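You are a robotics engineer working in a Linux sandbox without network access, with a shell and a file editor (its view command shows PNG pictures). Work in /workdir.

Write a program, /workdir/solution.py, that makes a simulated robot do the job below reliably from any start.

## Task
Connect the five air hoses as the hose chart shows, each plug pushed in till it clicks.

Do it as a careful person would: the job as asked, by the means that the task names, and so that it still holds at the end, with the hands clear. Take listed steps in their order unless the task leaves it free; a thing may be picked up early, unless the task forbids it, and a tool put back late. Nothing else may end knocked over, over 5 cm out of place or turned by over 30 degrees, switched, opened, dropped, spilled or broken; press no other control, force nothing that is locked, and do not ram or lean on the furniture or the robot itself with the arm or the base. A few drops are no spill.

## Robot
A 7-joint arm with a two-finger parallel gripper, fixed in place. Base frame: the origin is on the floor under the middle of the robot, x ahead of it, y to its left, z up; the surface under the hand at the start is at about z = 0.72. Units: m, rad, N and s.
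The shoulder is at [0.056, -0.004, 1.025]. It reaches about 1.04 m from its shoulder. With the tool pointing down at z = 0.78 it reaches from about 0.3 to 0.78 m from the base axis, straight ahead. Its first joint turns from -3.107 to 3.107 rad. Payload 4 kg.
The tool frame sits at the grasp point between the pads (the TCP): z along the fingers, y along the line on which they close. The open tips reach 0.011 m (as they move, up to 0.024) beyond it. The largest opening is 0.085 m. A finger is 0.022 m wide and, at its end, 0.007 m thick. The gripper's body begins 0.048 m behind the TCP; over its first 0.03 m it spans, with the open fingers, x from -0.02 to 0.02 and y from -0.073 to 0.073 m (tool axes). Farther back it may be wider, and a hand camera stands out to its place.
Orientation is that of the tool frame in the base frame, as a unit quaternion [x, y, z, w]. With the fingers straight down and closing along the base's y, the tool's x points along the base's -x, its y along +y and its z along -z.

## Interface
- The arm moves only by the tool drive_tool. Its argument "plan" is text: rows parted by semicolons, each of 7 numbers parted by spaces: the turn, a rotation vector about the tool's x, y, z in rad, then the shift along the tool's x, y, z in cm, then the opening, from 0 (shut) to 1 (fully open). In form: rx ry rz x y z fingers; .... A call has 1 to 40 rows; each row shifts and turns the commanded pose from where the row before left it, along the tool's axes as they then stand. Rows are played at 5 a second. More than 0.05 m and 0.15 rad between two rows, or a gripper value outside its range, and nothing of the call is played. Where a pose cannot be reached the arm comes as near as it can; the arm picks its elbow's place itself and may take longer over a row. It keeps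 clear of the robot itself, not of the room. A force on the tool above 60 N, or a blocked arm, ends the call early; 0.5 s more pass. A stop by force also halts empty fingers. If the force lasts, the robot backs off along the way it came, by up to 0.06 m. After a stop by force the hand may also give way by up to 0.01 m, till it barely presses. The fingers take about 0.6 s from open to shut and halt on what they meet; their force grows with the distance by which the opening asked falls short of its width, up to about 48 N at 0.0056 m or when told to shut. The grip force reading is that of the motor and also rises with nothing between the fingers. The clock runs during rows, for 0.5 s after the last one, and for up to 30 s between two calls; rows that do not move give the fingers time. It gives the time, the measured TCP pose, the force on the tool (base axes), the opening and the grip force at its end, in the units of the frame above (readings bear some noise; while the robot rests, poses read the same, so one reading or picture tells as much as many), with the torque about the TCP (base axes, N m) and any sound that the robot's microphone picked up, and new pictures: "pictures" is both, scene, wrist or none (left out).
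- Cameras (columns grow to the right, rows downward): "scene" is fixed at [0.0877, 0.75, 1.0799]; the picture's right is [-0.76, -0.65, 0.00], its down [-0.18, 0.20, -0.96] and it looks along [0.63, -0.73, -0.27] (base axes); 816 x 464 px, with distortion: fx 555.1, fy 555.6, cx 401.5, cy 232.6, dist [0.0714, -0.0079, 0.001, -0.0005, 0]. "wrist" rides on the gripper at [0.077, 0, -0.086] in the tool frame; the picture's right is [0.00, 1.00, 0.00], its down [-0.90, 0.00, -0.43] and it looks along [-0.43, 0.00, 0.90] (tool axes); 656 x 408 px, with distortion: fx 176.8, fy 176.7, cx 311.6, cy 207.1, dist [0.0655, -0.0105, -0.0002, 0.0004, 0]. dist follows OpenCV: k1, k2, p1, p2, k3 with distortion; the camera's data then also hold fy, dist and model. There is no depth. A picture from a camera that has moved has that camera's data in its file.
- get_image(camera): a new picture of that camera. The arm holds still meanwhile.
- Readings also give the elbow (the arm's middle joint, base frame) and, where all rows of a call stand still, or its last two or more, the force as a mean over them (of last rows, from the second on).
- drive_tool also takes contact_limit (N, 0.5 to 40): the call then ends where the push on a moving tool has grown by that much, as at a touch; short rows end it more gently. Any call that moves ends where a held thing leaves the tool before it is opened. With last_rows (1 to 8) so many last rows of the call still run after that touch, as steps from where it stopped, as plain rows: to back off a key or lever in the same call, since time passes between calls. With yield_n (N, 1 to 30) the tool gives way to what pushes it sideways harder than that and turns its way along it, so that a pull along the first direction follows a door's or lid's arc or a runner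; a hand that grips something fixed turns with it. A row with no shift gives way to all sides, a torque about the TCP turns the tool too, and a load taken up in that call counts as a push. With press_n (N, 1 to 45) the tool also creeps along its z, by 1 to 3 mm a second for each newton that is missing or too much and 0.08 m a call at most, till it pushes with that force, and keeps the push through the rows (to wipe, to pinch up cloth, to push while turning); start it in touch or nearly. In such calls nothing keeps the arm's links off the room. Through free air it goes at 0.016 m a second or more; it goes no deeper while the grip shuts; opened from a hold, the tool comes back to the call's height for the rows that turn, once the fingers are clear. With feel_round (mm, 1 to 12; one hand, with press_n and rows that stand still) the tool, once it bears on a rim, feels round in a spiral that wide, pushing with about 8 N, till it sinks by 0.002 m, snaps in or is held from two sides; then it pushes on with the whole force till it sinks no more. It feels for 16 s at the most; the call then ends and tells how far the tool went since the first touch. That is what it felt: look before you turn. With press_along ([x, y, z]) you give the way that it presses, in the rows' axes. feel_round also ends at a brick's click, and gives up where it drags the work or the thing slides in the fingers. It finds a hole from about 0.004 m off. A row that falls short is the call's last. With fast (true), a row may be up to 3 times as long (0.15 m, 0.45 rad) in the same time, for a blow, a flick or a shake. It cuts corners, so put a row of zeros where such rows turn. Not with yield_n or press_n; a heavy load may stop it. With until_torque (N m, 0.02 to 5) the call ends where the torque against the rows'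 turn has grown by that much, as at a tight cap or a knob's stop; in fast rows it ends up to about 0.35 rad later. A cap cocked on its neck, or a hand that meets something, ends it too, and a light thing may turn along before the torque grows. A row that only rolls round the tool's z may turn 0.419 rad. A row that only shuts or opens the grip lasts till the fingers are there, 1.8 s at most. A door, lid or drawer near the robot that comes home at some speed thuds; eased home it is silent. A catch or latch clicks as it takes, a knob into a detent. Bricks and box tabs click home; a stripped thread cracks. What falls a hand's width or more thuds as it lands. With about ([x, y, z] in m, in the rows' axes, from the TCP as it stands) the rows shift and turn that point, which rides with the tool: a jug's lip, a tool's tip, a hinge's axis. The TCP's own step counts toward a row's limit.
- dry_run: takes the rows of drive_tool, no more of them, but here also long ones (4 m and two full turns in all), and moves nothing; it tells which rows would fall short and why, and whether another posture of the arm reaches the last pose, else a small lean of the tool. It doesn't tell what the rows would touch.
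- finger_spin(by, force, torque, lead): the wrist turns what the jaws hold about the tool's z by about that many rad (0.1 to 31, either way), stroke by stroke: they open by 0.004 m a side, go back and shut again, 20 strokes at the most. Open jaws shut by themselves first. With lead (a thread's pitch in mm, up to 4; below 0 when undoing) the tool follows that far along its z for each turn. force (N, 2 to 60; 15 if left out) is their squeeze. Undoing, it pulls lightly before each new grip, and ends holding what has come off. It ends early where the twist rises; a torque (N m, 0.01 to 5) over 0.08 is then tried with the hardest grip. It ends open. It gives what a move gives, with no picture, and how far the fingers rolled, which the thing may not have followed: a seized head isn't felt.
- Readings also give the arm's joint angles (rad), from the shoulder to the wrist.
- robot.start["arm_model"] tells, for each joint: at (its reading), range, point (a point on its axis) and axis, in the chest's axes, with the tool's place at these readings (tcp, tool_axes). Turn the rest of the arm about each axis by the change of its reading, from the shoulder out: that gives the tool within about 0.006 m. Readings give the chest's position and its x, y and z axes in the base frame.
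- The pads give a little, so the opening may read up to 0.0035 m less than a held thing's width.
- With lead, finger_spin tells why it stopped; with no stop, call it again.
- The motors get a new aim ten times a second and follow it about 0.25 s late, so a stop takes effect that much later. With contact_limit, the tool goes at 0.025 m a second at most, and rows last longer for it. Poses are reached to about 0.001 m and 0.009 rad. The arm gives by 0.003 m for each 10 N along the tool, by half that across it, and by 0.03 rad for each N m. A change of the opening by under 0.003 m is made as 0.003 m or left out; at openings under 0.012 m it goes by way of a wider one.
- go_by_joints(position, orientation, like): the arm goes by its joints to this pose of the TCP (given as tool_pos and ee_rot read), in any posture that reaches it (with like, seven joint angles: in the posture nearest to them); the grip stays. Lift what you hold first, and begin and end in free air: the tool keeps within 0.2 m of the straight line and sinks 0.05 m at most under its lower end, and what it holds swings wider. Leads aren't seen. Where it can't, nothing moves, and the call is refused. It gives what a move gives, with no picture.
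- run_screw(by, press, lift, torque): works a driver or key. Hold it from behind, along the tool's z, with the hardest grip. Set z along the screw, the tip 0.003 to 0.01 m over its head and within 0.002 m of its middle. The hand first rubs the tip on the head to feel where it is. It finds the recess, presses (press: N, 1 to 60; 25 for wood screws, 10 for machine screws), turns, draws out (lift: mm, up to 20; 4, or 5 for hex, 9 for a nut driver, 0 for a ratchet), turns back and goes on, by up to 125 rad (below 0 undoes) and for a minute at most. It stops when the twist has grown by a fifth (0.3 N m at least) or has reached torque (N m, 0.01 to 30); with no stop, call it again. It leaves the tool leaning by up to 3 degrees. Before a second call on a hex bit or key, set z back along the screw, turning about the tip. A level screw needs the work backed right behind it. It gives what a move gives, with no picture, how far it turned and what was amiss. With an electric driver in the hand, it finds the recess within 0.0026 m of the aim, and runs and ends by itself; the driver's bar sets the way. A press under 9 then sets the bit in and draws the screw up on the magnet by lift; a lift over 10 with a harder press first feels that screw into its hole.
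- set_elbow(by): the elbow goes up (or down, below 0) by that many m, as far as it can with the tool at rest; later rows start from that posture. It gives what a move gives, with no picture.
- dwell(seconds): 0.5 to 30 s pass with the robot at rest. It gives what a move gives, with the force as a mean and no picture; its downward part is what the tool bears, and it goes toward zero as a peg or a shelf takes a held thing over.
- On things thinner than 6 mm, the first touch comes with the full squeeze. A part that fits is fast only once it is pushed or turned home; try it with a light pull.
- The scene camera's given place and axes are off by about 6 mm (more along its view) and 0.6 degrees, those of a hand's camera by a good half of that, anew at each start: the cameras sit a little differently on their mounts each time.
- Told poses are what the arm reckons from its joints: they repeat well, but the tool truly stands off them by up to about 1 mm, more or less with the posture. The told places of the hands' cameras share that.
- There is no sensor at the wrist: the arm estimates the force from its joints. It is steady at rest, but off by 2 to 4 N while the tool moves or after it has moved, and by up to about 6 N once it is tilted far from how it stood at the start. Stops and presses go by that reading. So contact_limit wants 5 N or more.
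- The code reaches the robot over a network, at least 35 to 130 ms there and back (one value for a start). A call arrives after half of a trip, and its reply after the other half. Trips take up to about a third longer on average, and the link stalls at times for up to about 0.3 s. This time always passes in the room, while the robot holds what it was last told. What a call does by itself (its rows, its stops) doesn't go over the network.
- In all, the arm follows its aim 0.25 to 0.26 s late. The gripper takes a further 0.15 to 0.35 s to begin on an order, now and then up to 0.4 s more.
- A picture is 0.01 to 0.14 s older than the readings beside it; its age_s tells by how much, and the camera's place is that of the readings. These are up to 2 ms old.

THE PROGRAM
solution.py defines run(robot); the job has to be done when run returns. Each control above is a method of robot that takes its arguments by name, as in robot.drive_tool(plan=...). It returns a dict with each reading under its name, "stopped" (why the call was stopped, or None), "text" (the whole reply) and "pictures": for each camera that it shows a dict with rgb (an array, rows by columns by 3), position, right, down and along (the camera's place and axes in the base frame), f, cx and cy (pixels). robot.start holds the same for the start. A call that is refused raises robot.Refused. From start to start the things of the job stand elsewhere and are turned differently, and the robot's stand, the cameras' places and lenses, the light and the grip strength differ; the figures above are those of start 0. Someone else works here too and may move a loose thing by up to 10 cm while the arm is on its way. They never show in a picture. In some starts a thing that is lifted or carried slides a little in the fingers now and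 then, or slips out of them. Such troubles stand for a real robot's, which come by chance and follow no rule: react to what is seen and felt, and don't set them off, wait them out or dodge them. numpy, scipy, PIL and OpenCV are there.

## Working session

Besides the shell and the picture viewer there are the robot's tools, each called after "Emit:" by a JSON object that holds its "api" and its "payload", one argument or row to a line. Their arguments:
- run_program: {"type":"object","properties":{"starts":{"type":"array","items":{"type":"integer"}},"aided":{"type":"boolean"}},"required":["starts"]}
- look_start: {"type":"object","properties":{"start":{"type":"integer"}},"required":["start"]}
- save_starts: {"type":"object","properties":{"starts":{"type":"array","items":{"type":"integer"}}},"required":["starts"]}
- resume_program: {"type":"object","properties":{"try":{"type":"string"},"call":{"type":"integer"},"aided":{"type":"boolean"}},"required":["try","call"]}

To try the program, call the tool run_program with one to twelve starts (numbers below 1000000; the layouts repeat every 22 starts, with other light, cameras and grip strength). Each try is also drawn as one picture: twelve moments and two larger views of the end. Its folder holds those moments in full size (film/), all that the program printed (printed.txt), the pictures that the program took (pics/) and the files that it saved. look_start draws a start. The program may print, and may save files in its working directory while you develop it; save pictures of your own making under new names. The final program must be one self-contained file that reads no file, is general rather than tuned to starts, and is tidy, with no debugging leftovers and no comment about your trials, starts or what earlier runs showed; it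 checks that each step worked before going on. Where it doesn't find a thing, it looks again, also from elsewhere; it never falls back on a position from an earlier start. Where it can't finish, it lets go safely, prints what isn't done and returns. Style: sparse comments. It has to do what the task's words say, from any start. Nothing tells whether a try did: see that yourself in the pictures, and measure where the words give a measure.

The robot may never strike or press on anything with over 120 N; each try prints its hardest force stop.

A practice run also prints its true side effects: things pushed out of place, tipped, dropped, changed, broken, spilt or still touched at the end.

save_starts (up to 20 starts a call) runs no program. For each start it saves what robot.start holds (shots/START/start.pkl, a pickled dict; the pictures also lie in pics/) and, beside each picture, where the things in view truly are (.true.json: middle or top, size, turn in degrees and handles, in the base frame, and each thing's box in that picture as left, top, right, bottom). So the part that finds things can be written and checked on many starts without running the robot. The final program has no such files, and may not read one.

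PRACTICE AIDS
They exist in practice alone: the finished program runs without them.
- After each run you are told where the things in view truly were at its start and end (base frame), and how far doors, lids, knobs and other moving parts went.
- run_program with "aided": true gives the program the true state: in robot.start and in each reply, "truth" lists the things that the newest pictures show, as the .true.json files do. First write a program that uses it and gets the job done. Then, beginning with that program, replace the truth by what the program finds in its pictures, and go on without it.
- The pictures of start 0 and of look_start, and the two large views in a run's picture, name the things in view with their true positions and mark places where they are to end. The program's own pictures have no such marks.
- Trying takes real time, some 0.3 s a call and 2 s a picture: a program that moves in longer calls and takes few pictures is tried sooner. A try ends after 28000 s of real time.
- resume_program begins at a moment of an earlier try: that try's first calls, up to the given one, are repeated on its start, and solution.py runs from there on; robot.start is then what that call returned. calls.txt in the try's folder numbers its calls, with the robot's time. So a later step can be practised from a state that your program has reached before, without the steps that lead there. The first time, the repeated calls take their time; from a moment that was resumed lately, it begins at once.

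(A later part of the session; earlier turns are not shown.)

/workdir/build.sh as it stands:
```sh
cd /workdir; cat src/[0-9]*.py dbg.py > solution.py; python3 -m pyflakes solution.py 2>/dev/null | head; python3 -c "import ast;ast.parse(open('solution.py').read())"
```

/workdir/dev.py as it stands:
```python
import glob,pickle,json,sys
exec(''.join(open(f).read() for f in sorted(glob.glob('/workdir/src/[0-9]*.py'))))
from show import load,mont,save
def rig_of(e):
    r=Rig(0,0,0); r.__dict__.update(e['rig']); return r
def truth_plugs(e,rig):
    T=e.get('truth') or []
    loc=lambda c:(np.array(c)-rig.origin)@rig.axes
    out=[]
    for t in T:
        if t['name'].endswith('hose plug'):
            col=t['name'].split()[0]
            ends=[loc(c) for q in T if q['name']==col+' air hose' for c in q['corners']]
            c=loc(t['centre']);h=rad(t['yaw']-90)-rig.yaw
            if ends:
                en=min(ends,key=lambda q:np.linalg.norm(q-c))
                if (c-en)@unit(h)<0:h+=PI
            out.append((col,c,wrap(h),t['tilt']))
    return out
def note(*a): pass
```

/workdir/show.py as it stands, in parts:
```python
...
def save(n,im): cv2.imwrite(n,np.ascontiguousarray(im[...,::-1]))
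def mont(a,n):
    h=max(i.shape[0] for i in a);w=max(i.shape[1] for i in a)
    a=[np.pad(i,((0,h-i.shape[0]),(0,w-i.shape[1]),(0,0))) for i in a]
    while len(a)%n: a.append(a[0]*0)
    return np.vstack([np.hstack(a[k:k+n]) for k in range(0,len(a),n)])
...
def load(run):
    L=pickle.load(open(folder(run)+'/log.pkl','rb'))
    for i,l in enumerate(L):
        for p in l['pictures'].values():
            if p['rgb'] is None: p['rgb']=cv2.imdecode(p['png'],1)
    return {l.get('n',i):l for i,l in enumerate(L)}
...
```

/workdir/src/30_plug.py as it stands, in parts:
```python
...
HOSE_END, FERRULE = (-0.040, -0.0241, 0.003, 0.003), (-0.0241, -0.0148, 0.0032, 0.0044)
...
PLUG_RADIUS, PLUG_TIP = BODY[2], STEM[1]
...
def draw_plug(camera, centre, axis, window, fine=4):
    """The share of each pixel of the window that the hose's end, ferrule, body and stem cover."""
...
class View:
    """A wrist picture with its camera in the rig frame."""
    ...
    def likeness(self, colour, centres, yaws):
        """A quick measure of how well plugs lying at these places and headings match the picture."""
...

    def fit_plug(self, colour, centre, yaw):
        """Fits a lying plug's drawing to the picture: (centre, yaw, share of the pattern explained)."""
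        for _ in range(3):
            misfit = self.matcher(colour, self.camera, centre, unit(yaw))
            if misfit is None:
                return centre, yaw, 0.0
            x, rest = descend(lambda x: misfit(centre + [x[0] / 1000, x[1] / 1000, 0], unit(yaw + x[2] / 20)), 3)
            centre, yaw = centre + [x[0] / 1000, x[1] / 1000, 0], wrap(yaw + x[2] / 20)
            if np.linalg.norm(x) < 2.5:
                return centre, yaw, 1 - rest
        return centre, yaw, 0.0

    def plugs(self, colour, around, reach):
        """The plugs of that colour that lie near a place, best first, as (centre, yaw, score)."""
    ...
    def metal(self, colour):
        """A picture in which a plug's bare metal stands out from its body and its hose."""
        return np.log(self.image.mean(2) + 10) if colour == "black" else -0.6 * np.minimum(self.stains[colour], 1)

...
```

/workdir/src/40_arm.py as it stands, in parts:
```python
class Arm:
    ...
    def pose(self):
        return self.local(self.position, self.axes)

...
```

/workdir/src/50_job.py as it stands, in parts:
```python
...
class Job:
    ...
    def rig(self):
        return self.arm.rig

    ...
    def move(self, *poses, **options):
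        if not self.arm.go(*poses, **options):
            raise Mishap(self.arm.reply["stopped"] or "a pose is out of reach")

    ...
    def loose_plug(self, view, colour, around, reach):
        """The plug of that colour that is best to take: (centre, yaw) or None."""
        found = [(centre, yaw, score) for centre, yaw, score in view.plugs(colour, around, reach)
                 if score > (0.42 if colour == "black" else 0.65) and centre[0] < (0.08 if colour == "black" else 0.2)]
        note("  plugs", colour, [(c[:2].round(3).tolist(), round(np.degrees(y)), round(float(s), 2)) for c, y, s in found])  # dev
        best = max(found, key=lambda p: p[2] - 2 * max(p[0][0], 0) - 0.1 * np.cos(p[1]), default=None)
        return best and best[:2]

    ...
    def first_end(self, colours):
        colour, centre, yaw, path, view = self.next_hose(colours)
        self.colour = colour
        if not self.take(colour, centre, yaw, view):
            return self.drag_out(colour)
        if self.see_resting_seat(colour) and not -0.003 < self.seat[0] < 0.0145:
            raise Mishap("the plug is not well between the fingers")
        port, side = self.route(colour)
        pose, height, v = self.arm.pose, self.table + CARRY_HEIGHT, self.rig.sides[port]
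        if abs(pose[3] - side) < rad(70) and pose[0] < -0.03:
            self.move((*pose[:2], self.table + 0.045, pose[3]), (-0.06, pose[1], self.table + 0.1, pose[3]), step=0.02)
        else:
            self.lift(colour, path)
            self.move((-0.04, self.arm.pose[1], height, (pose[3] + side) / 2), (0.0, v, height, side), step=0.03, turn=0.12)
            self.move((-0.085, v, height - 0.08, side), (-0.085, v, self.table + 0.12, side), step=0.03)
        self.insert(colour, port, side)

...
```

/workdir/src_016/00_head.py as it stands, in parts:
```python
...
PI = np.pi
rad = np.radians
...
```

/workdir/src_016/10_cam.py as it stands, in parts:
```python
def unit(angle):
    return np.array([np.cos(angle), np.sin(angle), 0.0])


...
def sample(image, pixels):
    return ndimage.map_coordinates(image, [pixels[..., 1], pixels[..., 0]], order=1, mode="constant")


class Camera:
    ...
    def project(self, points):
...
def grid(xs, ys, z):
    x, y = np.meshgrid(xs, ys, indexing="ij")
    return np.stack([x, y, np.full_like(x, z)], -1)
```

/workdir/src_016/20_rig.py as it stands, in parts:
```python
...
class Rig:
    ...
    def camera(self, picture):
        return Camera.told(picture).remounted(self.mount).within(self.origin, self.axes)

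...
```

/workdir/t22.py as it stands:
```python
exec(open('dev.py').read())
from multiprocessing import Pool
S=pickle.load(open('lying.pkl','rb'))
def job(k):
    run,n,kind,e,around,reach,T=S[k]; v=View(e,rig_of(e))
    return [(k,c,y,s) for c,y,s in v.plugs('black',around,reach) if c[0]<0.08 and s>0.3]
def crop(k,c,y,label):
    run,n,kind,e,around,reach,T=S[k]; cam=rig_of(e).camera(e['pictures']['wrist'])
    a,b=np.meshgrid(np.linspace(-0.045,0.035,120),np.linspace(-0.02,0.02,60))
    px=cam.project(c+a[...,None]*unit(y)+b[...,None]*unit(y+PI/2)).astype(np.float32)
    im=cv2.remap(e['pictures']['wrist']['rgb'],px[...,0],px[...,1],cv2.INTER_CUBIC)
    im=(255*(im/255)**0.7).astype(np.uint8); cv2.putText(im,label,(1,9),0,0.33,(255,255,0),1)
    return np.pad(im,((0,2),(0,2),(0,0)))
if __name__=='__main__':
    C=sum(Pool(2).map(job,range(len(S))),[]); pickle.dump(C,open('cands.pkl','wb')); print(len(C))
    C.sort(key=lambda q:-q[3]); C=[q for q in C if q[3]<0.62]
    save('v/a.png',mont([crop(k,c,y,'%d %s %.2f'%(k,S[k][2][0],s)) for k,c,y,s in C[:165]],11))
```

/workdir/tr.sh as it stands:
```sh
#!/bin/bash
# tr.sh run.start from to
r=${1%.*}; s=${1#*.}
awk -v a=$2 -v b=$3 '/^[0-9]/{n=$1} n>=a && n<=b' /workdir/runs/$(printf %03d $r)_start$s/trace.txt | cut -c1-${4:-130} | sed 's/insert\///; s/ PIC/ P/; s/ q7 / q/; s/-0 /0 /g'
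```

View /workdir/v/a.png

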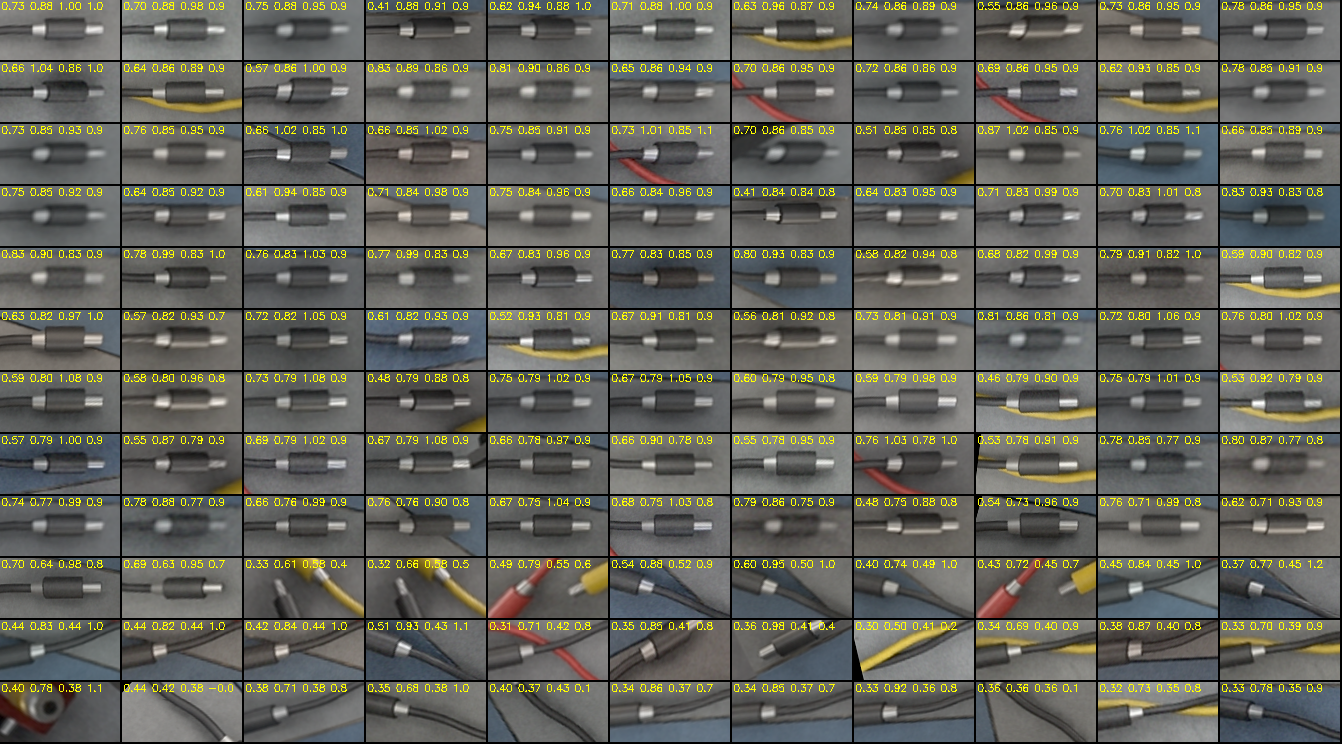

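```bash
cd /workdir; python3 - <<'E'
def sub(f,a,b):
    s=open(f).read(); assert s.count(a)==1,(f,a,s.count(a)); open(f,'w').write(s.replace(a,b))
J='src/50_job.py'; P='src/30_plug.py'
sub(P,'''    def fit_plug(self, colour, centre, yaw):
        """Fits a lying plug's drawing to the picture: (centre, yaw, share of the pattern explained)."""
''','''    def glint(self, centre, yaw):
        """How much brighter than its body both metal ends of a lying black plug are. Shadows have no such ends."""
        spine = self.camera.project(centre + np.outer([FERRULE[0], PLUG_TIP], unit(yaw))).astype(int)
        size = np.array(self.free.shape[::-1])
        low, high = np.clip(spine.min(0) - 20, 0, size - 1), np.clip(spine.max(0) + 21, 1, size)
        box = np.s_[low[1]:high[1], low[0]:high[0], None]
        shares = draw_plug(self.camera, centre, unit(yaw), (*low, *(high - low))) ** 3 * self.free[box]
        _, ferrule, body, stem = (shares * self.metal("black")[box]).sum((0, 1)) / (shares.sum((0, 1)) + 1e-6)
        return min(ferrule, stem) - body if body > 0 else 0.0

    def fit_plug(self, colour, centre, yaw):
        """Fits a lying plug's drawing to the picture: (centre, yaw, score)."""
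''')
sub(P,'''                return centre, yaw, 1 - rest
''','''                return centre, yaw, 0.35 * (1 - rest) + 0.75 * self.glint(centre, yaw) if colour == "black" else 1 - rest
''')
sub(J,'''        found = [(centre, yaw, score) for centre, yaw, score in view.plugs(colour, around, reach)
                 if score > (0.42 if colour == "black" else 0.65) and centre[0] < (0.08 if colour == "black" else 0.2)]
''','''        found = [(centre, yaw, score) for centre, yaw, score in view.plugs(colour, around, reach)
                 if score > 0.65 and centre[0] < 0.2]
''')
sub(J,'''            self.move((-0.04, self.arm.pose[1], height, (pose[3] + side) / 2), (0.0, v, height, side), step=0.03, turn=0.12)
''','''            self.move((-0.04, np.clip(self.arm.pose[1], -0.27, 0.33), height, (pose[3] + side) / 2), (0.0, v, height, side),
                      step=0.03, turn=0.12)
''')
E
cat > t24.py <<'E'
exec(open('dev.py').read())
from multiprocessing import Pool
from t22 import S,crop
def job(k):
    run,n,kind,e,around,reach,T=S[k]; v=View(e,rig_of(e))
    return [(k,c,y,s) for c,y,s in v.plugs('black',around,reach) if c[0]<0.2 and s>0.5]
if __name__=='__main__':
    C=sum(Pool(2).map(job,range(len(S))),[]); print(len(C), sum(q[3]>0.65 for q in C))
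    C.sort(key=lambda q:-q[3]); i=sum(q[3]>0.65 for q in C)
    save('v/a.png',mont([crop(k,c,y,'%d %s %.2f u%.2f'%(k,S[k][2][0],s,c[0])) for k,c,y,s in C[i-33:i+22]],11))
E
time python3 t24.py
```

```text
154 145
real	1m49.345s
user	3m28.069s
sys	0m1.468s
```

View /workdir/v/a.png

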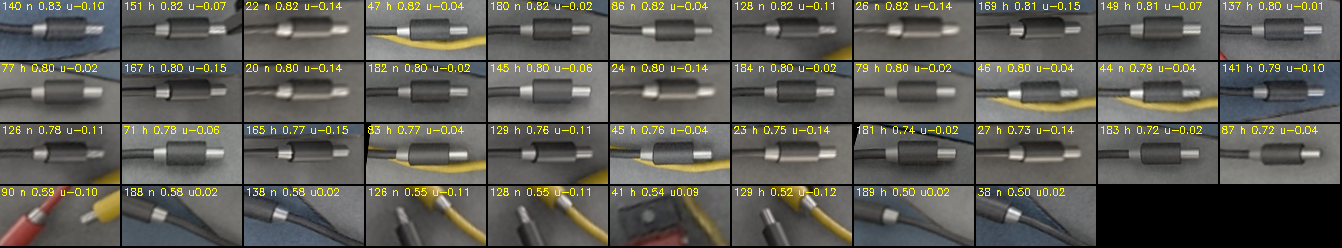

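```bash
cd /workdir; sh build.sh
```

```text
(no output)
```

Emit:
{"api": "run_program", "payload": {
  "starts": [146,147,148,149,150,151,152,153,157,163]
}}

```text
start 146: the program ran to its end; ended at 713 s after 286 calls; force stops 0; side effects: none; picture: runs/021_start146/film.png
truly, at the start (base frame, m): black air hose middle [0.069, 0.741, 0.724]; black hose plug middle [-0.033, 0.647, 0.727], turned -47.0 degrees; yellow air hose middle [0.174, 0.685, 0.724]; yellow hose plug middle [0.081, 0.569, 0.727], turned -39.0 degrees; red air hose middle [0.11, 0.704, 0.724]; red hose plug middle [0.007, 0.598, 0.727], turned -44.0 degrees; green air hose middle [0.576, 0.296, 0.724]; green hose plug middle [0.472, 0.204, 0.727], turned -49.0 degrees; green hose plug middle [0.68, 0.388, 0.727], turned 131.0 degrees; blue air hose middle [0.546, 0.204, 0.724]; blue hose plug middle [0.457, 0.097, 0.727], turned -40.0 degrees; blue hose plug middle [0.633, 0.311, 0.727], turned 140.0 degrees
truly, at the end (base frame, m): black air hose middle [0.241, 0.394, 0.764]; black hose plug middle [0.25, 0.487, 0.76], turned 136.0 degrees; black hose plug middle [0.34, 0.399, 0.76], turned 135.0 degrees; yellow air hose middle [0.174, 0.471, 0.752]; yellow hose plug middle [0.157, 0.58, 0.76], turned 136.0 degrees; yellow hose plug middle [0.289, 0.45, 0.76], turned 134.0 degrees; red air hose middle [0.202, 0.433, 0.758]; red hose plug middle [0.2, 0.539, 0.76], turned 136.0 degrees; red hose plug middle [0.313, 0.424, 0.76], turned 133.0 degrees; green air hose middle [0.336, 0.299, 0.752]; green hose plug middle [0.428, 0.311, 0.76], turned 134.0 degrees; green hose plug middle [0.365, 0.374, 0.76], turned 133.0 degrees; blue air hose middle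 [0.376, 0.258, 0.761]; blue hose plug middle [0.472, 0.265, 0.76], turned 134.0 degrees; blue hose plug middle [0.39, 0.348, 0.76], turned 137.0 degrees; hose chart middle [0.493, 0.578, 0.853], turned -37.0 degrees
truly, parts that move: card tray right inner wall turns from 90 (shut) to 0 (open) degrees: 0 at the start, 0 to 0 on the way, 0 at the end; card tray right wall top turns from 90 (shut) to 0 (open) degrees: 0 at the start, 0 to 0 on the way, 0 at the end; card tray right front ear turns from 90 (shut) to 0 (open) degrees: 0 at the start, 0 to 0 on the way, 0 at the end; card tray right outer wall turns from 90 (shut) to 0 (open) degrees: 0 at the start, 0 to 0 on the way, 0 at the end

start 147: the program ran to its end; ended at 724 s after 293 calls; force stops 0; side effects: none; picture: runs/021_start147/film.png
truly, at the start (base frame, m): black air hose middle [0.131, 0.708, 0.724]; black hose plug middle [0.036, 0.606, 0.727], turned -42.0 degrees; black hose plug middle [0.223, 0.811, 0.727], turned 138.0 degrees; yellow air hose middle [0.208, 0.627, 0.724]; yellow hose plug middle [0.098, 0.528, 0.727], turned -48.0 degrees; yellow hose plug middle [0.32, 0.725, 0.727], turned 132.0 degrees; red air hose middle [0.222, 0.722, 0.724]; red hose plug middle [0.109, 0.625, 0.727], turned -49.0 degrees; red hose plug middle [0.335, 0.818, 0.727], turned 131.0 degrees; green air hose middle [0.698, 0.192, 0.724]; green hose plug middle [0.594, 0.1, 0.727], turned -49.0 degrees; green hose plug middle [0.802, 0.283, 0.727], turned 131.0 degrees; blue air hose middle [0.625, 0.191, 0.724]; blue hose plug middle [0.532, 0.088, 0.727], turned -42.0 degrees; blue hose plug middle [0.716, 0.296, 0.727], turned 138.0 degrees
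truly, at the end (base frame, m): black air hose middle [0.312, 0.394, 0.763]; black hose plug middle [0.321, 0.488, 0.76], turned 136.0 degrees; black hose plug middle [0.41, 0.399, 0.76], turned 135.0 degrees; yellow air hose middle [0.245, 0.472, 0.752]; yellow hose plug middle [0.227, 0.58, 0.76], turned 136.0 degrees; yellow hose plug middle [0.359, 0.45, 0.76], turned 133.0 degrees; red air hose middle [0.273, 0.433, 0.757]; red hose plug middle [0.271, 0.539, 0.76], turned 136.0 degrees; red hose plug middle [0.384, 0.425, 0.76], turned 134.0 degrees; green air hose middle [0.408, 0.294, 0.756]; green hose plug middle [0.498, 0.31, 0.76], turned 135.0 degrees; green hose plug middle [0.436, 0.374, 0.76], turned 135.0 degrees; blue air hose middle [0.447, 0.259, 0.756]; blue hose plug middle [0.543, 0.265, 0.76], turned 134.0 degrees; blue hose plug middle [0.461, 0.348, 0.76], turned 134.0 degrees; hose chart middle [0.571, 0.599, 0.853], turned -40.0 degrees
truly, parts that move: card tray right inner wall turns from 90 (shut) to 0 (open) degrees: 0 at the start, 0 to 0 on the way, 0 at the end

start 148: the program ran to its end; ended at 768 s after 306 calls; force stops 0; side effects: none; picture: runs/021_start148/film.png
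truly, at the start (base frame, m): black air hose middle [0.074, 0.595, 0.724]; black hose plug middle [-0.019, 0.492, 0.727], turned -42.0 degrees; black hose plug middle [0.166, 0.698, 0.727], turned 138.0 degrees; yellow air hose middle [0.259, 0.599, 0.724]; yellow hose plug middle [0.143, 0.506, 0.727], turned -51.0 degrees; yellow hose plug middle [0.375, 0.691, 0.727], turned 129.0 degrees; red air hose middle [0.168, 0.633, 0.724]; red hose plug middle [0.063, 0.529, 0.727], turned -45.0 degrees; red hose plug middle [0.273, 0.738, 0.727], turned 135.0 degrees; green air hose middle [0.694, 0.122, 0.724]; green hose plug middle [0.581, 0.042, 0.727], turned -55.0 degrees; green hose plug middle [0.807, 0.201, 0.727], turned 125.0 degrees; blue air hose middle [0.593, 0.116, 0.724]; blue hose plug middle [0.482, 0.032, 0.727], turned -53.0 degrees; blue hose plug middle [0.702, 0.201, 0.727], turned 127.0 degrees
truly, at the end (base frame, m): black air hose middle [0.277, 0.289, 0.763]; black hose plug middle [0.286, 0.382, 0.76], turned 136.0 degrees; black hose plug middle [0.375, 0.293, 0.76], turned 134.0 degrees; yellow air hose middle [0.21, 0.365, 0.752]; yellow hose plug middle [0.193, 0.475, 0.76], turned 136.0 degrees; yellow hose plug middle [0.324, 0.344, 0.76], turned 134.0 degrees; red air hose middle [0.238, 0.328, 0.758]; red hose plug middle [0.235, 0.433, 0.76], turned 136.0 degrees; red hose plug middle [0.349, 0.319, 0.76], turned 134.0 degrees; green air hose middle [0.373, 0.187, 0.757]; green hose plug middle [0.463, 0.205, 0.76], turned 135.0 degrees; green hose plug middle [0.4, 0.267, 0.76], turned 136.0 degrees; blue air hose middle [0.413, 0.151, 0.758]; blue hose plug middle [0.509, 0.159, 0.76], turned 135.0 degrees; blue hose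 plug middle [0.426, 0.242, 0.76], turned 131.0 degrees; hose chart middle [0.576, 0.475, 0.853], turned -30.0 degrees
truly, parts that move: card tray right inner wall turns from 90 (shut) to 0 (open) degrees: 0 at the start, 0 to 0 on the way, 0 at the end; card tray right wall top turns from 90 (shut) to 0 (open) degrees: 0 at the start, 0 to 0 on the way, 0 at the end; card tray right front ear turns from 90 (shut) to 0 (open) degrees: 0 at the start, 0 to 0 on the way, 0 at the end

start 149: the program ran to its end; ended at 740 s after 298 calls; force stops 0; side effects: none; picture: runs/021_start149/film.png
truly, at the start (base frame, m): black air hose middle [0.218, 0.604, 0.726]; black hose plug middle [0.113, 0.516, 0.728], turned -56.0 degrees; black hose plug middle [0.31, 0.707, 0.727], turned 142.0 degrees; yellow air hose middle [0.165, 0.547, 0.726]; yellow hose plug middle [0.045, 0.46, 0.727], turned -51.0 degrees; yellow hose plug middle [0.291, 0.626, 0.728], turned 122.0 degrees; red air hose middle [0.115, 0.584, 0.724]; red hose plug middle [0.001, 0.489, 0.727], turned -50.0 degrees; red hose plug middle [0.229, 0.68, 0.727], turned 130.0 degrees; green air hose middle [0.652, 0.195, 0.732]; green hose plug middle [0.525, 0.14, 0.727], turned 110.0 degrees; green hose plug middle [0.779, 0.251, 0.727], turned -62.0 degrees; blue air hose middle [0.581, 0.101, 0.724]; blue hose plug middle [0.491, -0.004, 0.727], turned -42.0 degrees; blue hose plug middle [0.663, 0.212, 0.727], turned 144.0 degrees
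truly, at the end (base frame, m): black air hose middle [0.283, 0.282, 0.764]; black hose plug middle [0.285, 0.381, 0.76], turned -45.0 degrees; black hose plug middle [0.375, 0.293, 0.76], turned -45.0 degrees; yellow air hose middle [0.21, 0.365, 0.757]; yellow hose plug middle [0.193, 0.475, 0.76], turned 136.0 degrees; yellow hose plug middle [0.324, 0.344, 0.76], turned 134.0 degrees; red air hose middle [0.24, 0.326, 0.756]; red hose plug middle [0.235, 0.433, 0.76], turned 136.0 degrees; red hose plug middle [0.35, 0.319, 0.76], turned 135.0 degrees; green air hose middle [0.374, 0.189, 0.757]; green hose plug middle [0.463, 0.204, 0.76], turned -45.0 degrees; green hose plug middle [0.4, 0.268, 0.76], turned 136.0 degrees; blue air hose middle [0.412, 0.152, 0.761]; blue hose plug middle [0.508, 0.159, 0.76], turned 134.0 degrees; blue hose plug middle [0.426, 0.242, 0.76], turned 137.0 degrees; hose chart middle [0.535, 0.538, 0.853], turned -27.0 degrees
truly, parts that move: card tray right inner wall turns from 90 (shut) to 0 (open) degrees: 0 at the start, 0 to 0 on the way, 0 at the end; card tray right front ear turns from 90 (shut) to 0 (open) degrees: 0 at the start, 0 to 0 on the way, 0 at the end

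start 150: the program ran to its end; ended at 752 s after 303 calls; force stops 0; side effects: none; picture: runs/021_start150/film.png
truly, at the start (base frame, m): black air hose middle [0.121, 0.728, 0.724]; black hose plug middle [0.025, 0.628, 0.727], turned -43.0 degrees; black hose plug middle [0.216, 0.829, 0.727], turned 136.0 degrees; yellow air hose middle [0.172, 0.638, 0.726]; yellow hose plug middle [0.057, 0.545, 0.728], turned -54.0 degrees; yellow hose plug middle [0.272, 0.748, 0.728], turned 143.0 degrees; red air hose middle [0.115, 0.582, 0.724]; red hose plug middle [0.031, 0.459, 0.727], turned -32.0 degrees; red hose plug middle [0.204, 0.701, 0.727], turned 142.0 degrees; green air hose middle [0.602, 0.112, 0.724]; green hose plug middle [0.517, 0.002, 0.727], turned -37.0 degrees; green hose plug middle [0.686, 0.222, 0.727], turned 143.0 degrees; blue air hose middle [0.613, 0.208, 0.724]; blue hose plug middle [0.49, 0.145, 0.727], turned -62.0 degrees; blue hose plug middle [0.735, 0.274, 0.727], turned 118.0 degrees
truly, at the end (base frame, m): black air hose middle [0.241, 0.324, 0.762]; black hose plug middle [0.251, 0.417, 0.76], turned 136.0 degrees; black hose plug middle [0.34, 0.328, 0.76], turned 135.0 degrees; yellow air hose middle [0.175, 0.401, 0.753]; yellow hose plug middle [0.158, 0.51, 0.76], turned 137.0 degrees; yellow hose plug middle [0.288, 0.38, 0.76], turned 134.0 degrees; red air hose middle [0.202, 0.362, 0.757]; red hose plug middle [0.199, 0.468, 0.76], turned 136.0 degrees; red hose plug middle [0.313, 0.353, 0.76], turned 134.0 degrees; green air hose middle [0.338, 0.223, 0.756]; green hose plug middle [0.428, 0.24, 0.76], turned 135.0 degrees; green hose plug middle [0.365, 0.303, 0.76], turned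 135.0 degrees; blue air hose middle [0.377, 0.187, 0.756]; blue hose plug middle [0.473, 0.195, 0.76], turned 134.0 degrees; blue hose plug middle [0.39, 0.276, 0.76], turned 135.0 degrees
truly, parts that move: card tray right inner wall turns from 90 (shut) to 0 (open) degrees: 0 at the start, 0 to 0 on the way, 0 at the end

start 151: the program ran to its end; ended at 744 s after 292 calls; force stops 0; side effects: none; picture: runs/021_start151/film.png
truly, at the start (base frame, m): black air hose middle [0.294, 0.662, 0.724]; black hose plug middle [0.189, 0.572, 0.727], turned -49.0 degrees; black hose plug middle [0.397, 0.754, 0.727], turned 131.0 degrees; yellow air hose middle [0.382, 0.592, 0.724]; yellow hose plug middle [0.281, 0.483, 0.727], turned -43.0 degrees; yellow hose plug middle [0.484, 0.7, 0.727], turned 137.0 degrees; red air hose middle [0.421, 0.687, 0.724]; red hose plug middle [0.318, 0.58, 0.727], turned -44.0 degrees; red hose plug middle [0.524, 0.795, 0.727], turned 136.0 degrees; green air hose middle [0.802, 0.12, 0.724]; green hose plug middle [0.708, 0.019, 0.727], turned -43.0 degrees; green hose plug middle [0.896, 0.222, 0.727], turned 137.0 degrees; blue air hose middle [0.704, 0.18, 0.724]; blue hose plug middle [0.581, 0.115, 0.727], turned -62.0 degrees; blue hose plug middle [0.825, 0.246, 0.727], turned 118.0 degrees
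truly, at the end (base frame, m): black air hose middle [0.452, 0.326, 0.76]; black hose plug middle [0.551, 0.328, 0.76], turned 134.0 degrees; black hose plug middle [0.463, 0.417, 0.76], turned 135.0 degrees; yellow air hose middle [0.387, 0.401, 0.751]; yellow hose plug middle [0.369, 0.51, 0.76], turned 136.0 degrees; yellow hose plug middle [0.5, 0.379, 0.76], turned 134.0 degrees; red air hose middle [0.414, 0.365, 0.755]; red hose plug middle [0.526, 0.354, 0.76], turned 133.0 degrees; red hose plug middle [0.412, 0.468, 0.76], turned 136.0 degrees; green air hose middle [0.55, 0.223, 0.756]; green hose plug middle [0.64, 0.24, 0.76], turned 135.0 degrees; green hose plug middle [0.577, 0.303, 0.76], turned 135.0 degrees; blue air hose middle [0.589, 0.187, 0.756]; blue hose plug middle [0.685, 0.194, 0.76], turned 134.0 degrees; blue hose plug middle [0.603, 0.277, 0.76], turned 134.0 degrees
truly, parts that move: card tray right inner wall turns from 90 (shut) to 0 (open) degrees: 0 at the start, 0 to 0 on the way, 0 at the end

start 152: the program ran to its end; ended at 878 s after 348 calls; force stops 0; side effects: none; picture: runs/021_start152/film.png
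truly, at the start (base frame, m): black air hose middle [0.507, 0.413, 0.724]; black hose plug middle [0.369, 0.427, 0.727], turned -95.0 degrees; black hose plug middle [0.645, 0.402, 0.727], turned 85.0 degrees; yellow air hose middle [0.491, 0.28, 0.724]; yellow hose plug middle [0.346, 0.312, 0.727], turned -102.0 degrees; yellow hose plug middle [0.634, 0.24, 0.727], turned 73.0 degrees; red air hose middle [0.52, 0.366, 0.724]; red hose plug middle [0.371, 0.372, 0.727], turned -92.0 degrees; red hose plug middle [0.668, 0.361, 0.727], turned 88.0 degrees; green air hose middle [0.487, -0.343, 0.724]; green hose plug middle [0.349, -0.344, 0.727], turned -90.0 degrees; green hose plug middle [0.626, -0.342, 0.727], turned 90.0 degrees; blue air hose middle [0.435, -0.184, 0.724]; blue hose plug middle [0.299, -0.214, 0.727], turned -73.0 degrees; blue hose plug middle [0.572, -0.174, 0.727], turned 89.0 degrees; hose chart middle [0.727, -0.104, 0.853], turned -90.0 degrees
truly, at the end (base frame, m): black air hose middle [0.35, 0.059, 0.763]; black hose plug middle [0.422, 0.118, 0.76], turned 91.0 degrees; black hose plug middle [0.422, -0.008, 0.76], turned 89.0 degrees; yellow air hose middle [0.357, 0.16, 0.752]; yellow hose plug middle [0.421, 0.25, 0.76], turned 91.0 degrees; yellow hose plug middle [0.422, 0.065, 0.76], turned 89.0 degrees; red air hose middle [0.349, 0.113, 0.757]; red hose plug middle [0.422, 0.19, 0.76], turned 91.0 degrees; red hose plug middle [0.422, 0.028, 0.76], turned 89.0 degrees; green air hose middle [0.346, -0.081, 0.756]; green hose plug middle [0.422, -0.133, 0.76], turned 90.0 degrees; green hose plug middle [0.422, -0.044, 0.76], turned 90.0 degrees; blue air hose middle [0.349, -0.135, 0.757]; blue hose plug middle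 [0.422, -0.197, 0.76], turned 90.0 degrees; blue hose plug middle [0.421, -0.08, 0.76], turned 90.0 degrees
truly, parts that move: card tray right inner wall turns from 90 (shut) to 0 (open) degrees: 0 at the start, 0 to 0 on the way, 0 at the end; card tray right wall top turns from 90 (shut) to 0 (open) degrees: 0 at the start, 0 to 0 on the way, 0 at the end; card tray right outer wall turns from 90 (shut) to 0 (open) degrees: 0 at the start, 0 to 0 on the way, 0 at the end; card tray right front ear turns from 90 (shut) to 0 (open) degrees: 0 at the start, 0 to 0 on the way, 0 at the end
135   MISHAP black the plug is not where it was
146   MISHAP black the plug is not where it was
161   MISHAP black the plug is not where it was

start 153: the program ran to its end; ended at 730 s after 300 calls; force stops 0; side effects: none; picture: runs/021_start153/film.png
truly, at the start (base frame, m): black air hose middle [0.697, 0.419, 0.724]; black hose plug middle [0.579, 0.49, 0.727], turned -125.0 degrees; black hose plug middle [0.825, 0.368, 0.727], turned 71.0 degrees; yellow air hose middle [0.643, 0.411, 0.727]; yellow hose plug middle [0.504, 0.358, 0.728], turned -68.0 degrees; yellow hose plug middle [0.784, 0.457, 0.727], turned 108.0 degrees; red air hose middle [0.595, 0.327, 0.724]; red hose plug middle [0.447, 0.324, 0.727], turned -89.0 degrees; red hose plug middle [0.744, 0.33, 0.727], turned 91.0 degrees; green air hose middle [0.597, -0.324, 0.724]; green hose plug middle [0.459, -0.318, 0.727], turned -93.0 degrees; green hose plug middle [0.736, -0.33, 0.727], turned 87.0 degrees; blue air hose middle [0.575, -0.169, 0.724]; blue hose plug middle [0.441, -0.132, 0.727], turned -105.0 degrees; blue hose plug middle [0.709, -0.203, 0.727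], turned 75.0 degrees
truly, at the end (base frame, m): black air hose middle [0.5, 0.109, 0.762]; black hose plug middle [0.572, 0.168, 0.76], turned 91.0 degrees; black hose plug middle [0.572, 0.042, 0.76], turned 89.0 degrees; yellow air hose middle [0.506, 0.21, 0.755]; yellow hose plug middle [0.572, 0.3, 0.76], turned 91.0 degrees; yellow hose plug middle [0.572, 0.115, 0.76], turned 89.0 degrees; red air hose middle [0.5, 0.161, 0.755]; red hose plug middle [0.572, 0.24, 0.76], turned 91.0 degrees; red hose plug middle [0.572, 0.078, 0.76], turned 89.0 degrees; green air hose middle [0.496, -0.03, 0.757]; green hose plug middle [0.572, -0.083, 0.76], turned 90.0 degrees; green hose plug middle [0.572, 0.006, 0.76], turned 90.0 degrees; blue air hose middle [0.498, -0.085, 0.757]; blue hose plug middle [0.572, -0.147, 0.76], turned 90.0 degrees; blue hose plug middle [0.571, -0.03, 0.76], turned 89.0 degrees
truly, parts that move: card tray right inner wall turns from 90 (shut) to 0 (open) degrees: 0 at the start, 0 to 0 on the way, 0 at the end

start 157: the program ran to its end; ended at 701 s after 287 calls; force stops 0; side effects: none; picture: runs/021_start157/film.png
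truly, at the start (base frame, m): black air hose middle [0.249, 0.735, 0.727]; black hose plug middle [0.127, 0.67, 0.728], turned -63.0 degrees; black hose plug middle [0.37, 0.803, 0.728], turned 119.0 degrees; yellow air hose middle [0.245, 0.732, 0.724]; yellow hose plug middle [0.179, 0.6, 0.727], turned -30.0 degrees; yellow hose plug middle [0.305, 0.868, 0.727], turned 158.0 degrees; red air hose middle [0.164, 0.724, 0.724]; red hose plug middle [0.097, 0.592, 0.727], turned -30.0 degrees; red hose plug middle [0.217, 0.863, 0.727], turned 162.0 degrees; green air hose middle [0.739, 0.291, 0.724]; green hose plug middle [0.672, 0.17, 0.727], turned -29.0 degrees; green hose plug middle [0.806, 0.413, 0.727], turned 152.0 degrees; blue air hose middle [0.69, 0.23, 0.727]; blue hose plug middle [0.572, 0.158, 0.728], turned -55.0 degrees; blue hose plug middle [0.816, 0.288, 0.728], turned 111.0 degrees; hose chart middle [0.534, 0.614, 0.853], turned -38.0 degrees
truly, at the end (base frame, m): black air hose middle [0.32, 0.387, 0.76]; black hose plug middle [0.321, 0.487, 0.76], turned -44.0 degrees; black hose plug middle [0.409, 0.398, 0.76], turned -46.0 degrees; yellow air hose middle [0.245, 0.472, 0.754]; yellow hose plug middle [0.228, 0.581, 0.76], turned 136.0 degrees; yellow hose plug middle [0.359, 0.45, 0.76], turned 133.0 degrees; red air hose middle [0.274, 0.433, 0.764]; red hose plug middle [0.271, 0.539, 0.76], turned 136.0 degrees; red hose plug middle [0.384, 0.424, 0.76], turned 134.0 degrees; green air hose middle [0.408, 0.294, 0.756]; green hose plug middle [0.499, 0.311, 0.76], turned 135.0 degrees; green hose plug middle [0.436, 0.374, 0.76], turned 135.0 degrees; blue air hose middle [0.447, 0.259, 0.755]; blue hose plug middle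 [0.544, 0.265, 0.76], turned 134.0 degrees; blue hose plug middle [0.461, 0.347, 0.76], turned 135.0 degrees; hose chart middle [0.534, 0.614, 0.853], turned -38.0 degrees
truly, parts that move: card tray right inner wall turns from 90 (shut) to 0 (open) degrees: 0 at the start, 0 to 0 on the way, 0 at the end

start 163: the program ran to its end; ended at 743 s after 294 calls; force stops 0; side effects: none; picture: runs/021_start163/film.png
truly, at the start (base frame, m): black air hose middle [0.136, 0.596, 0.724]; black hose plug middle [0.035, 0.501, 0.727], turned -46.0 degrees; yellow air hose middle [0.243, 0.517, 0.724]; yellow hose plug middle [0.128, 0.424, 0.727], turned -52.0 degrees; yellow hose plug middle [0.359, 0.61, 0.727], turned 129.0 degrees; red air hose middle [0.223, 0.575, 0.724]; red hose plug middle [0.102, 0.489, 0.727], turned -55.0 degrees; red hose plug middle [0.345, 0.66, 0.727], turned 125.0 degrees; green air hose middle [0.784, 0.167, 0.724]; green hose plug middle [0.711, 0.048, 0.727], turned -31.0 degrees; green hose plug middle [0.855, 0.285, 0.727], turned 149.0 degrees; blue air hose middle [0.645, 0.175, 0.724]; blue hose plug middle [0.522, 0.111, 0.727], turned -62.0 degrees; blue hose plug middle [0.767, 0.241, 0.727], turned 118.0 degrees
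truly, at the end (base frame, m): black air hose middle [0.346, 0.291, 0.762]; black hose plug middle [0.446, 0.293, 0.76], turned 134.0 degrees; black hose plug middle [0.357, 0.382, 0.76], turned 135.0 degrees; yellow air hose middle [0.281, 0.366, 0.752]; yellow hose plug middle [0.264, 0.475, 0.76], turned 136.0 degrees; yellow hose plug middle [0.395, 0.344, 0.76], turned 134.0 degrees; red air hose middle [0.308, 0.33, 0.757]; red hose plug middle [0.306, 0.433, 0.76], turned 136.0 degrees; red hose plug middle [0.42, 0.319, 0.76], turned 134.0 degrees; green air hose middle [0.444, 0.187, 0.757]; green hose plug middle [0.534, 0.205, 0.76], turned 135.0 degrees; green hose plug middle [0.471, 0.267, 0.76], turned 136.0 degrees; blue air hose middle [0.483, 0.151, 0.757]; blue hose plug middle [0.578, 0.159, 0.76], turned 134.0 degrees; blue hose plug middle [0.496, 0.241, 0.76], turned 135.0 degrees; hose chart middle [0.613, 0.495, 0.853], turned -44.0 degrees
truly, parts that move: card tray right inner wall turns from 90 (shut) to 0 (open) degrees: 0 at the start, 0 to 0 on the way, 0 at the end; card tray right wall top turns from 90 (shut) to 0 (open) degrees: 0 at the start, 0 to 0 on the way, 0 at the end; card tray right front ear turns from 90 (shut) to 0 (open) degrees: 0 at the start, 0 to 0 on the way, 0 at the end
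```

```bash
cd /workdir; ./tr.sh 21.152 131 182 150 | grep -v "survey\|let_go_saf"; python3 show.py 21.152 2 w134 w135 w146 w161
```

```text
131 331s next_hose/look_down [-0.0200 0.1615 0.9807] 180 0 0 w85.3 F[-2 0 -1] q-0.5 P
132 333s next_hose/look_down [-0.0903 0.1619 0.8703] 180 0 0 w85.3 F[-1 0 -0] q-0.6 P
  plugs black []
133 337s next_hose/look_down [-0.0201 0.4861 0.9791] 180 0 0 w85.3 F[-2 0 -1] q-1.0 P
134 339s next_hose/look_down [-0.0900 0.4860 0.8701] -180 0 0 w85.3 F[-1 -2 1] q-1.2 P
  plugs black [([-0.063, 0.434], 177, 0.77)]
  cost black 0.0 covered 0 grip 0.0 False
135 343s take [-0.0564 0.4338 0.8109] 177 0 0 w39.6 F[-1 -1 -2] q-1.2 P
  plugs black []
  plugs black []
  MISHAP black the plug is not where it was
144 365s next_hose/look_down [-0.0194 0.3615 0.9801] 180 0 0 w85.3 F[-1 -1 -0] q-1.0 P
145 367s next_hose/look_down [-0.0894 0.3606 0.8701] 180 0 0 w85.3 F[-1 -1 -1] q-1.2 P
  plugs black [([-0.063, 0.434], 175, 0.84)]
  cost black 1.5 covered 0 grip 0.0 False
146 370s take [-0.0564 0.4336 0.8100] 175 0 0 w40.3 F[0 -1 0] q-1.3 P
  plugs black []
  plugs black []
  MISHAP black the plug is not where it was
155 393s next_hose/look_down [-0.0218 0.3606 0.9811] -180 0 0 w85.3 F[-2 -2 -1] q-1.0 P
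156 395s next_hose/look_down [-0.0908 0.3597 0.8710] -180 0 0 w85.3 F[-1 0 -0] q-1.2 P
  plugs black []
157 398s next_hose/look_down [-0.0196 0.1627 0.9810] -180 0 0 w85.3 F[-1 -1 0] q-0.6 P
158 401s next_hose/look_down [-0.0902 0.1621 0.8699] -180 0 0 w85.3 F[0 -2 2] q-0.8 P
  plugs black [([0.007, 0.035], -88, 0.79)]
159 405s next_hose/look_down [-0.0210 0.4860 0.9800] -180 0 0 w85.3 F[0 1 -0] q-1.1 P
160 407s next_hose/look_down [-0.0900 0.4857 0.8706] -180 0 0 w85.3 F[-1 -1 -1] q-1.3 P
  plugs black [([-0.063, 0.434], 177, 0.75)]
  cost black 3.0 covered 0 grip 0.0 False
161 410s take [-0.0573 0.4335 0.8097] 177 0 0 w39.6 F[-2 1 -0] q-1.3 P
  plugs black []
  plugs black []
  MISHAP black the plug is not where it was
170 433s next_hose/look_down [-0.0181 0.3610 0.9799] -180 0 0 w85.3 F[-1 -1 -1] q-1.1 P
171 435s next_hose/look_down [-0.0891 0.3602 0.8700] 180 0 0 w85.3 F[0 -1 -0] q-1.3 P
  plugs black []
172 439s next_hose/look_down [-0.0194 0.1623 0.9802] 180 0 0 w85.3 F[0 3 -0] q-0.7 P
173 441s next_hose/look_down [-0.0894 0.1622 0.8701] -180 0 0 w85.3 F[-1 -1 1] q-0.9 P
  plugs black [([0.007, 0.035], -89, 0.78)]
174 445s next_hose/look_down [-0.0199 0.4860 0.9802] -180 0 0 w85.3 F[-2 -1 0] q-1.2 P
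175 447s next_hose/look_down [-0.0894 0.4856 0.8707] -180 0 0 w85.3 F[-2 0 1] q-1.4 P
  plugs black [([-0.063, 0.434], 176, 0.77)]
  cost black 4.5 covered 0 grip 0.0 False
176 451s take [-0.0566 0.4335 0.8105] 176 0 0 w39.6 F[-1 -1 -0] q-1.4 P
  plugs black [([-0.063, 0.434], 177, 0.81)]
177 453s take [-0.0561 0.4336 0.7949] 176 0 0 w29.5 F[0 -1 -1] q-1.4 
178 456s take [-0.0567 0.4341 0.7453] 176 0 0 w29.5 F[-1 0 -0] q-1.4 
179 458s take [-0.0567 0.4341 0.7456] 176 0 0 w14.8 F[-1 0 -0] q-1.4 P
  seat black True 0.0068 0.0179 -0.1 2.59 
180 462s lift [-0.0404 0.4342 1.0698] 176 0 0 w14.8 F[-2 -1 -3] q-1.2 P
181 468s  [-0.0001 0.1260 1.0700] 0 0 0 w14.8 F[0 -1 -0] q2.0 
182 471s  [-0.0841 0.1262 0.8394] 0 0 0 w14.8 F[-1 0 1] q1.6 
```

View /workdir/v/a.png

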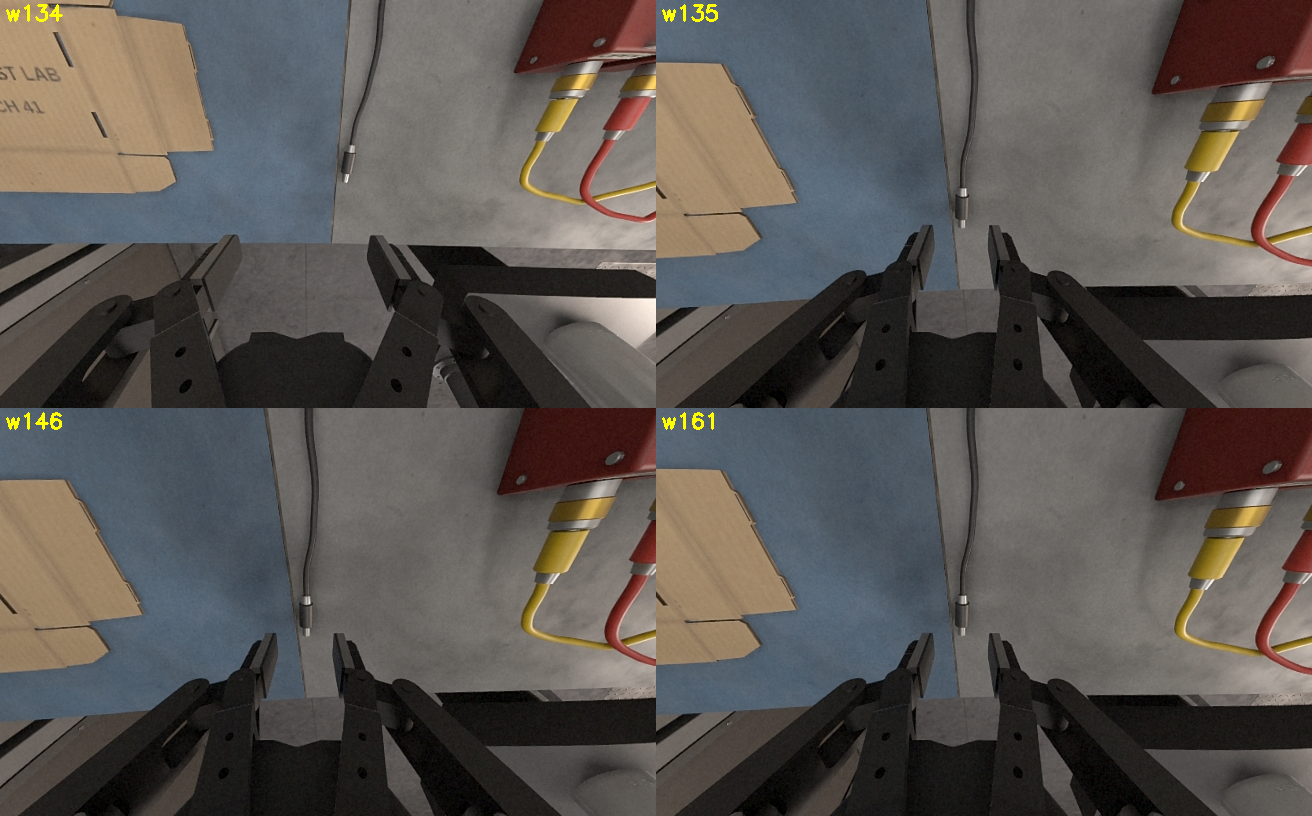

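```bash
cd /workdir; cat > t25.py <<'E'
exec(open('dev.py').read())
L=load('21.152'); out=[]
for n in (134,135,146,161,156,171,176):
    e=L[n]; v=View(e,rig_of(e)); c=np.array([-0.063,0.434,v.rig.table+PLUG_RADIUS]); y=rad(177)
    steps=np.arange(-0.025,0.025,0.0025); cells=grid(c[0]+steps,c[1]+steps,c[2])
    flat=np.abs(sample(v.stains['black'],v.camera.project(cells)))
    blob=ndimage.gaussian_filter(flat,2)-0.7*ndimage.gaussian_filter(flat,6)
    lk=v.likeness('black',cells.reshape(-1,3),np.full(400,PI))
    print(n,'blob',blob[8:13,8:13].max().round(2),'like',lk.max().round(2),'fit',v.fit_plug('black',c,y)[2], 'glint',v.glint(c,y), [round(q[2],2) for q in v.plugs('black',c,0.025)])
    x,yy=v.camera.project(c).astype(int)
    out.append(np.vstack([cv2.resize(e['pictures']['wrist']['rgb'][yy-35:yy+35,x-25:x+25],None,fx=3.5,fy=3.5), cv2.resize(np.repeat((np.clip(v.stains['black'][yy-35:yy+35,x-25:x+25],-1,1)*127+128).astype(np.uint8)[...,None],3,2),None,fx=3.5,fy=3.5)]))
save('v/a.png',mont(out,7))
E
python3 t25.py
```

```text
134 blob 0.54 like 0.77 fit 0.7601961192241249 glint 0.7770847128926066 [np.float64(0.77)]
135 blob 0.52 like 0.65 fit 0.8423695940004778 glint 0.8476032451771198 [np.float64(0.56)]
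146 blob 0.5 like 0.71 fit 0.8488480778065486 glint 0.8651357689506467 [np.float64(0.57)]
161 blob 0.5 like 0.67 fit 0.8433246294832459 glint 0.8381325821006218 [np.float64(0.56)]
156 blob 0.45 like 0.71 fit 0.837448684279557 glint 0.8124674132310341 [np.float64(0.84)]
171 blob 0.45 like 0.7 fit 0.8438468898119728 glint 0.8016269956857593 [np.float64(0.85), np.float64(-0.13)]
176 blob 0.51 like 0.66 fit 0.8295117043811624 glint 0.8288031691173208 [np.float64(0.55)]
```

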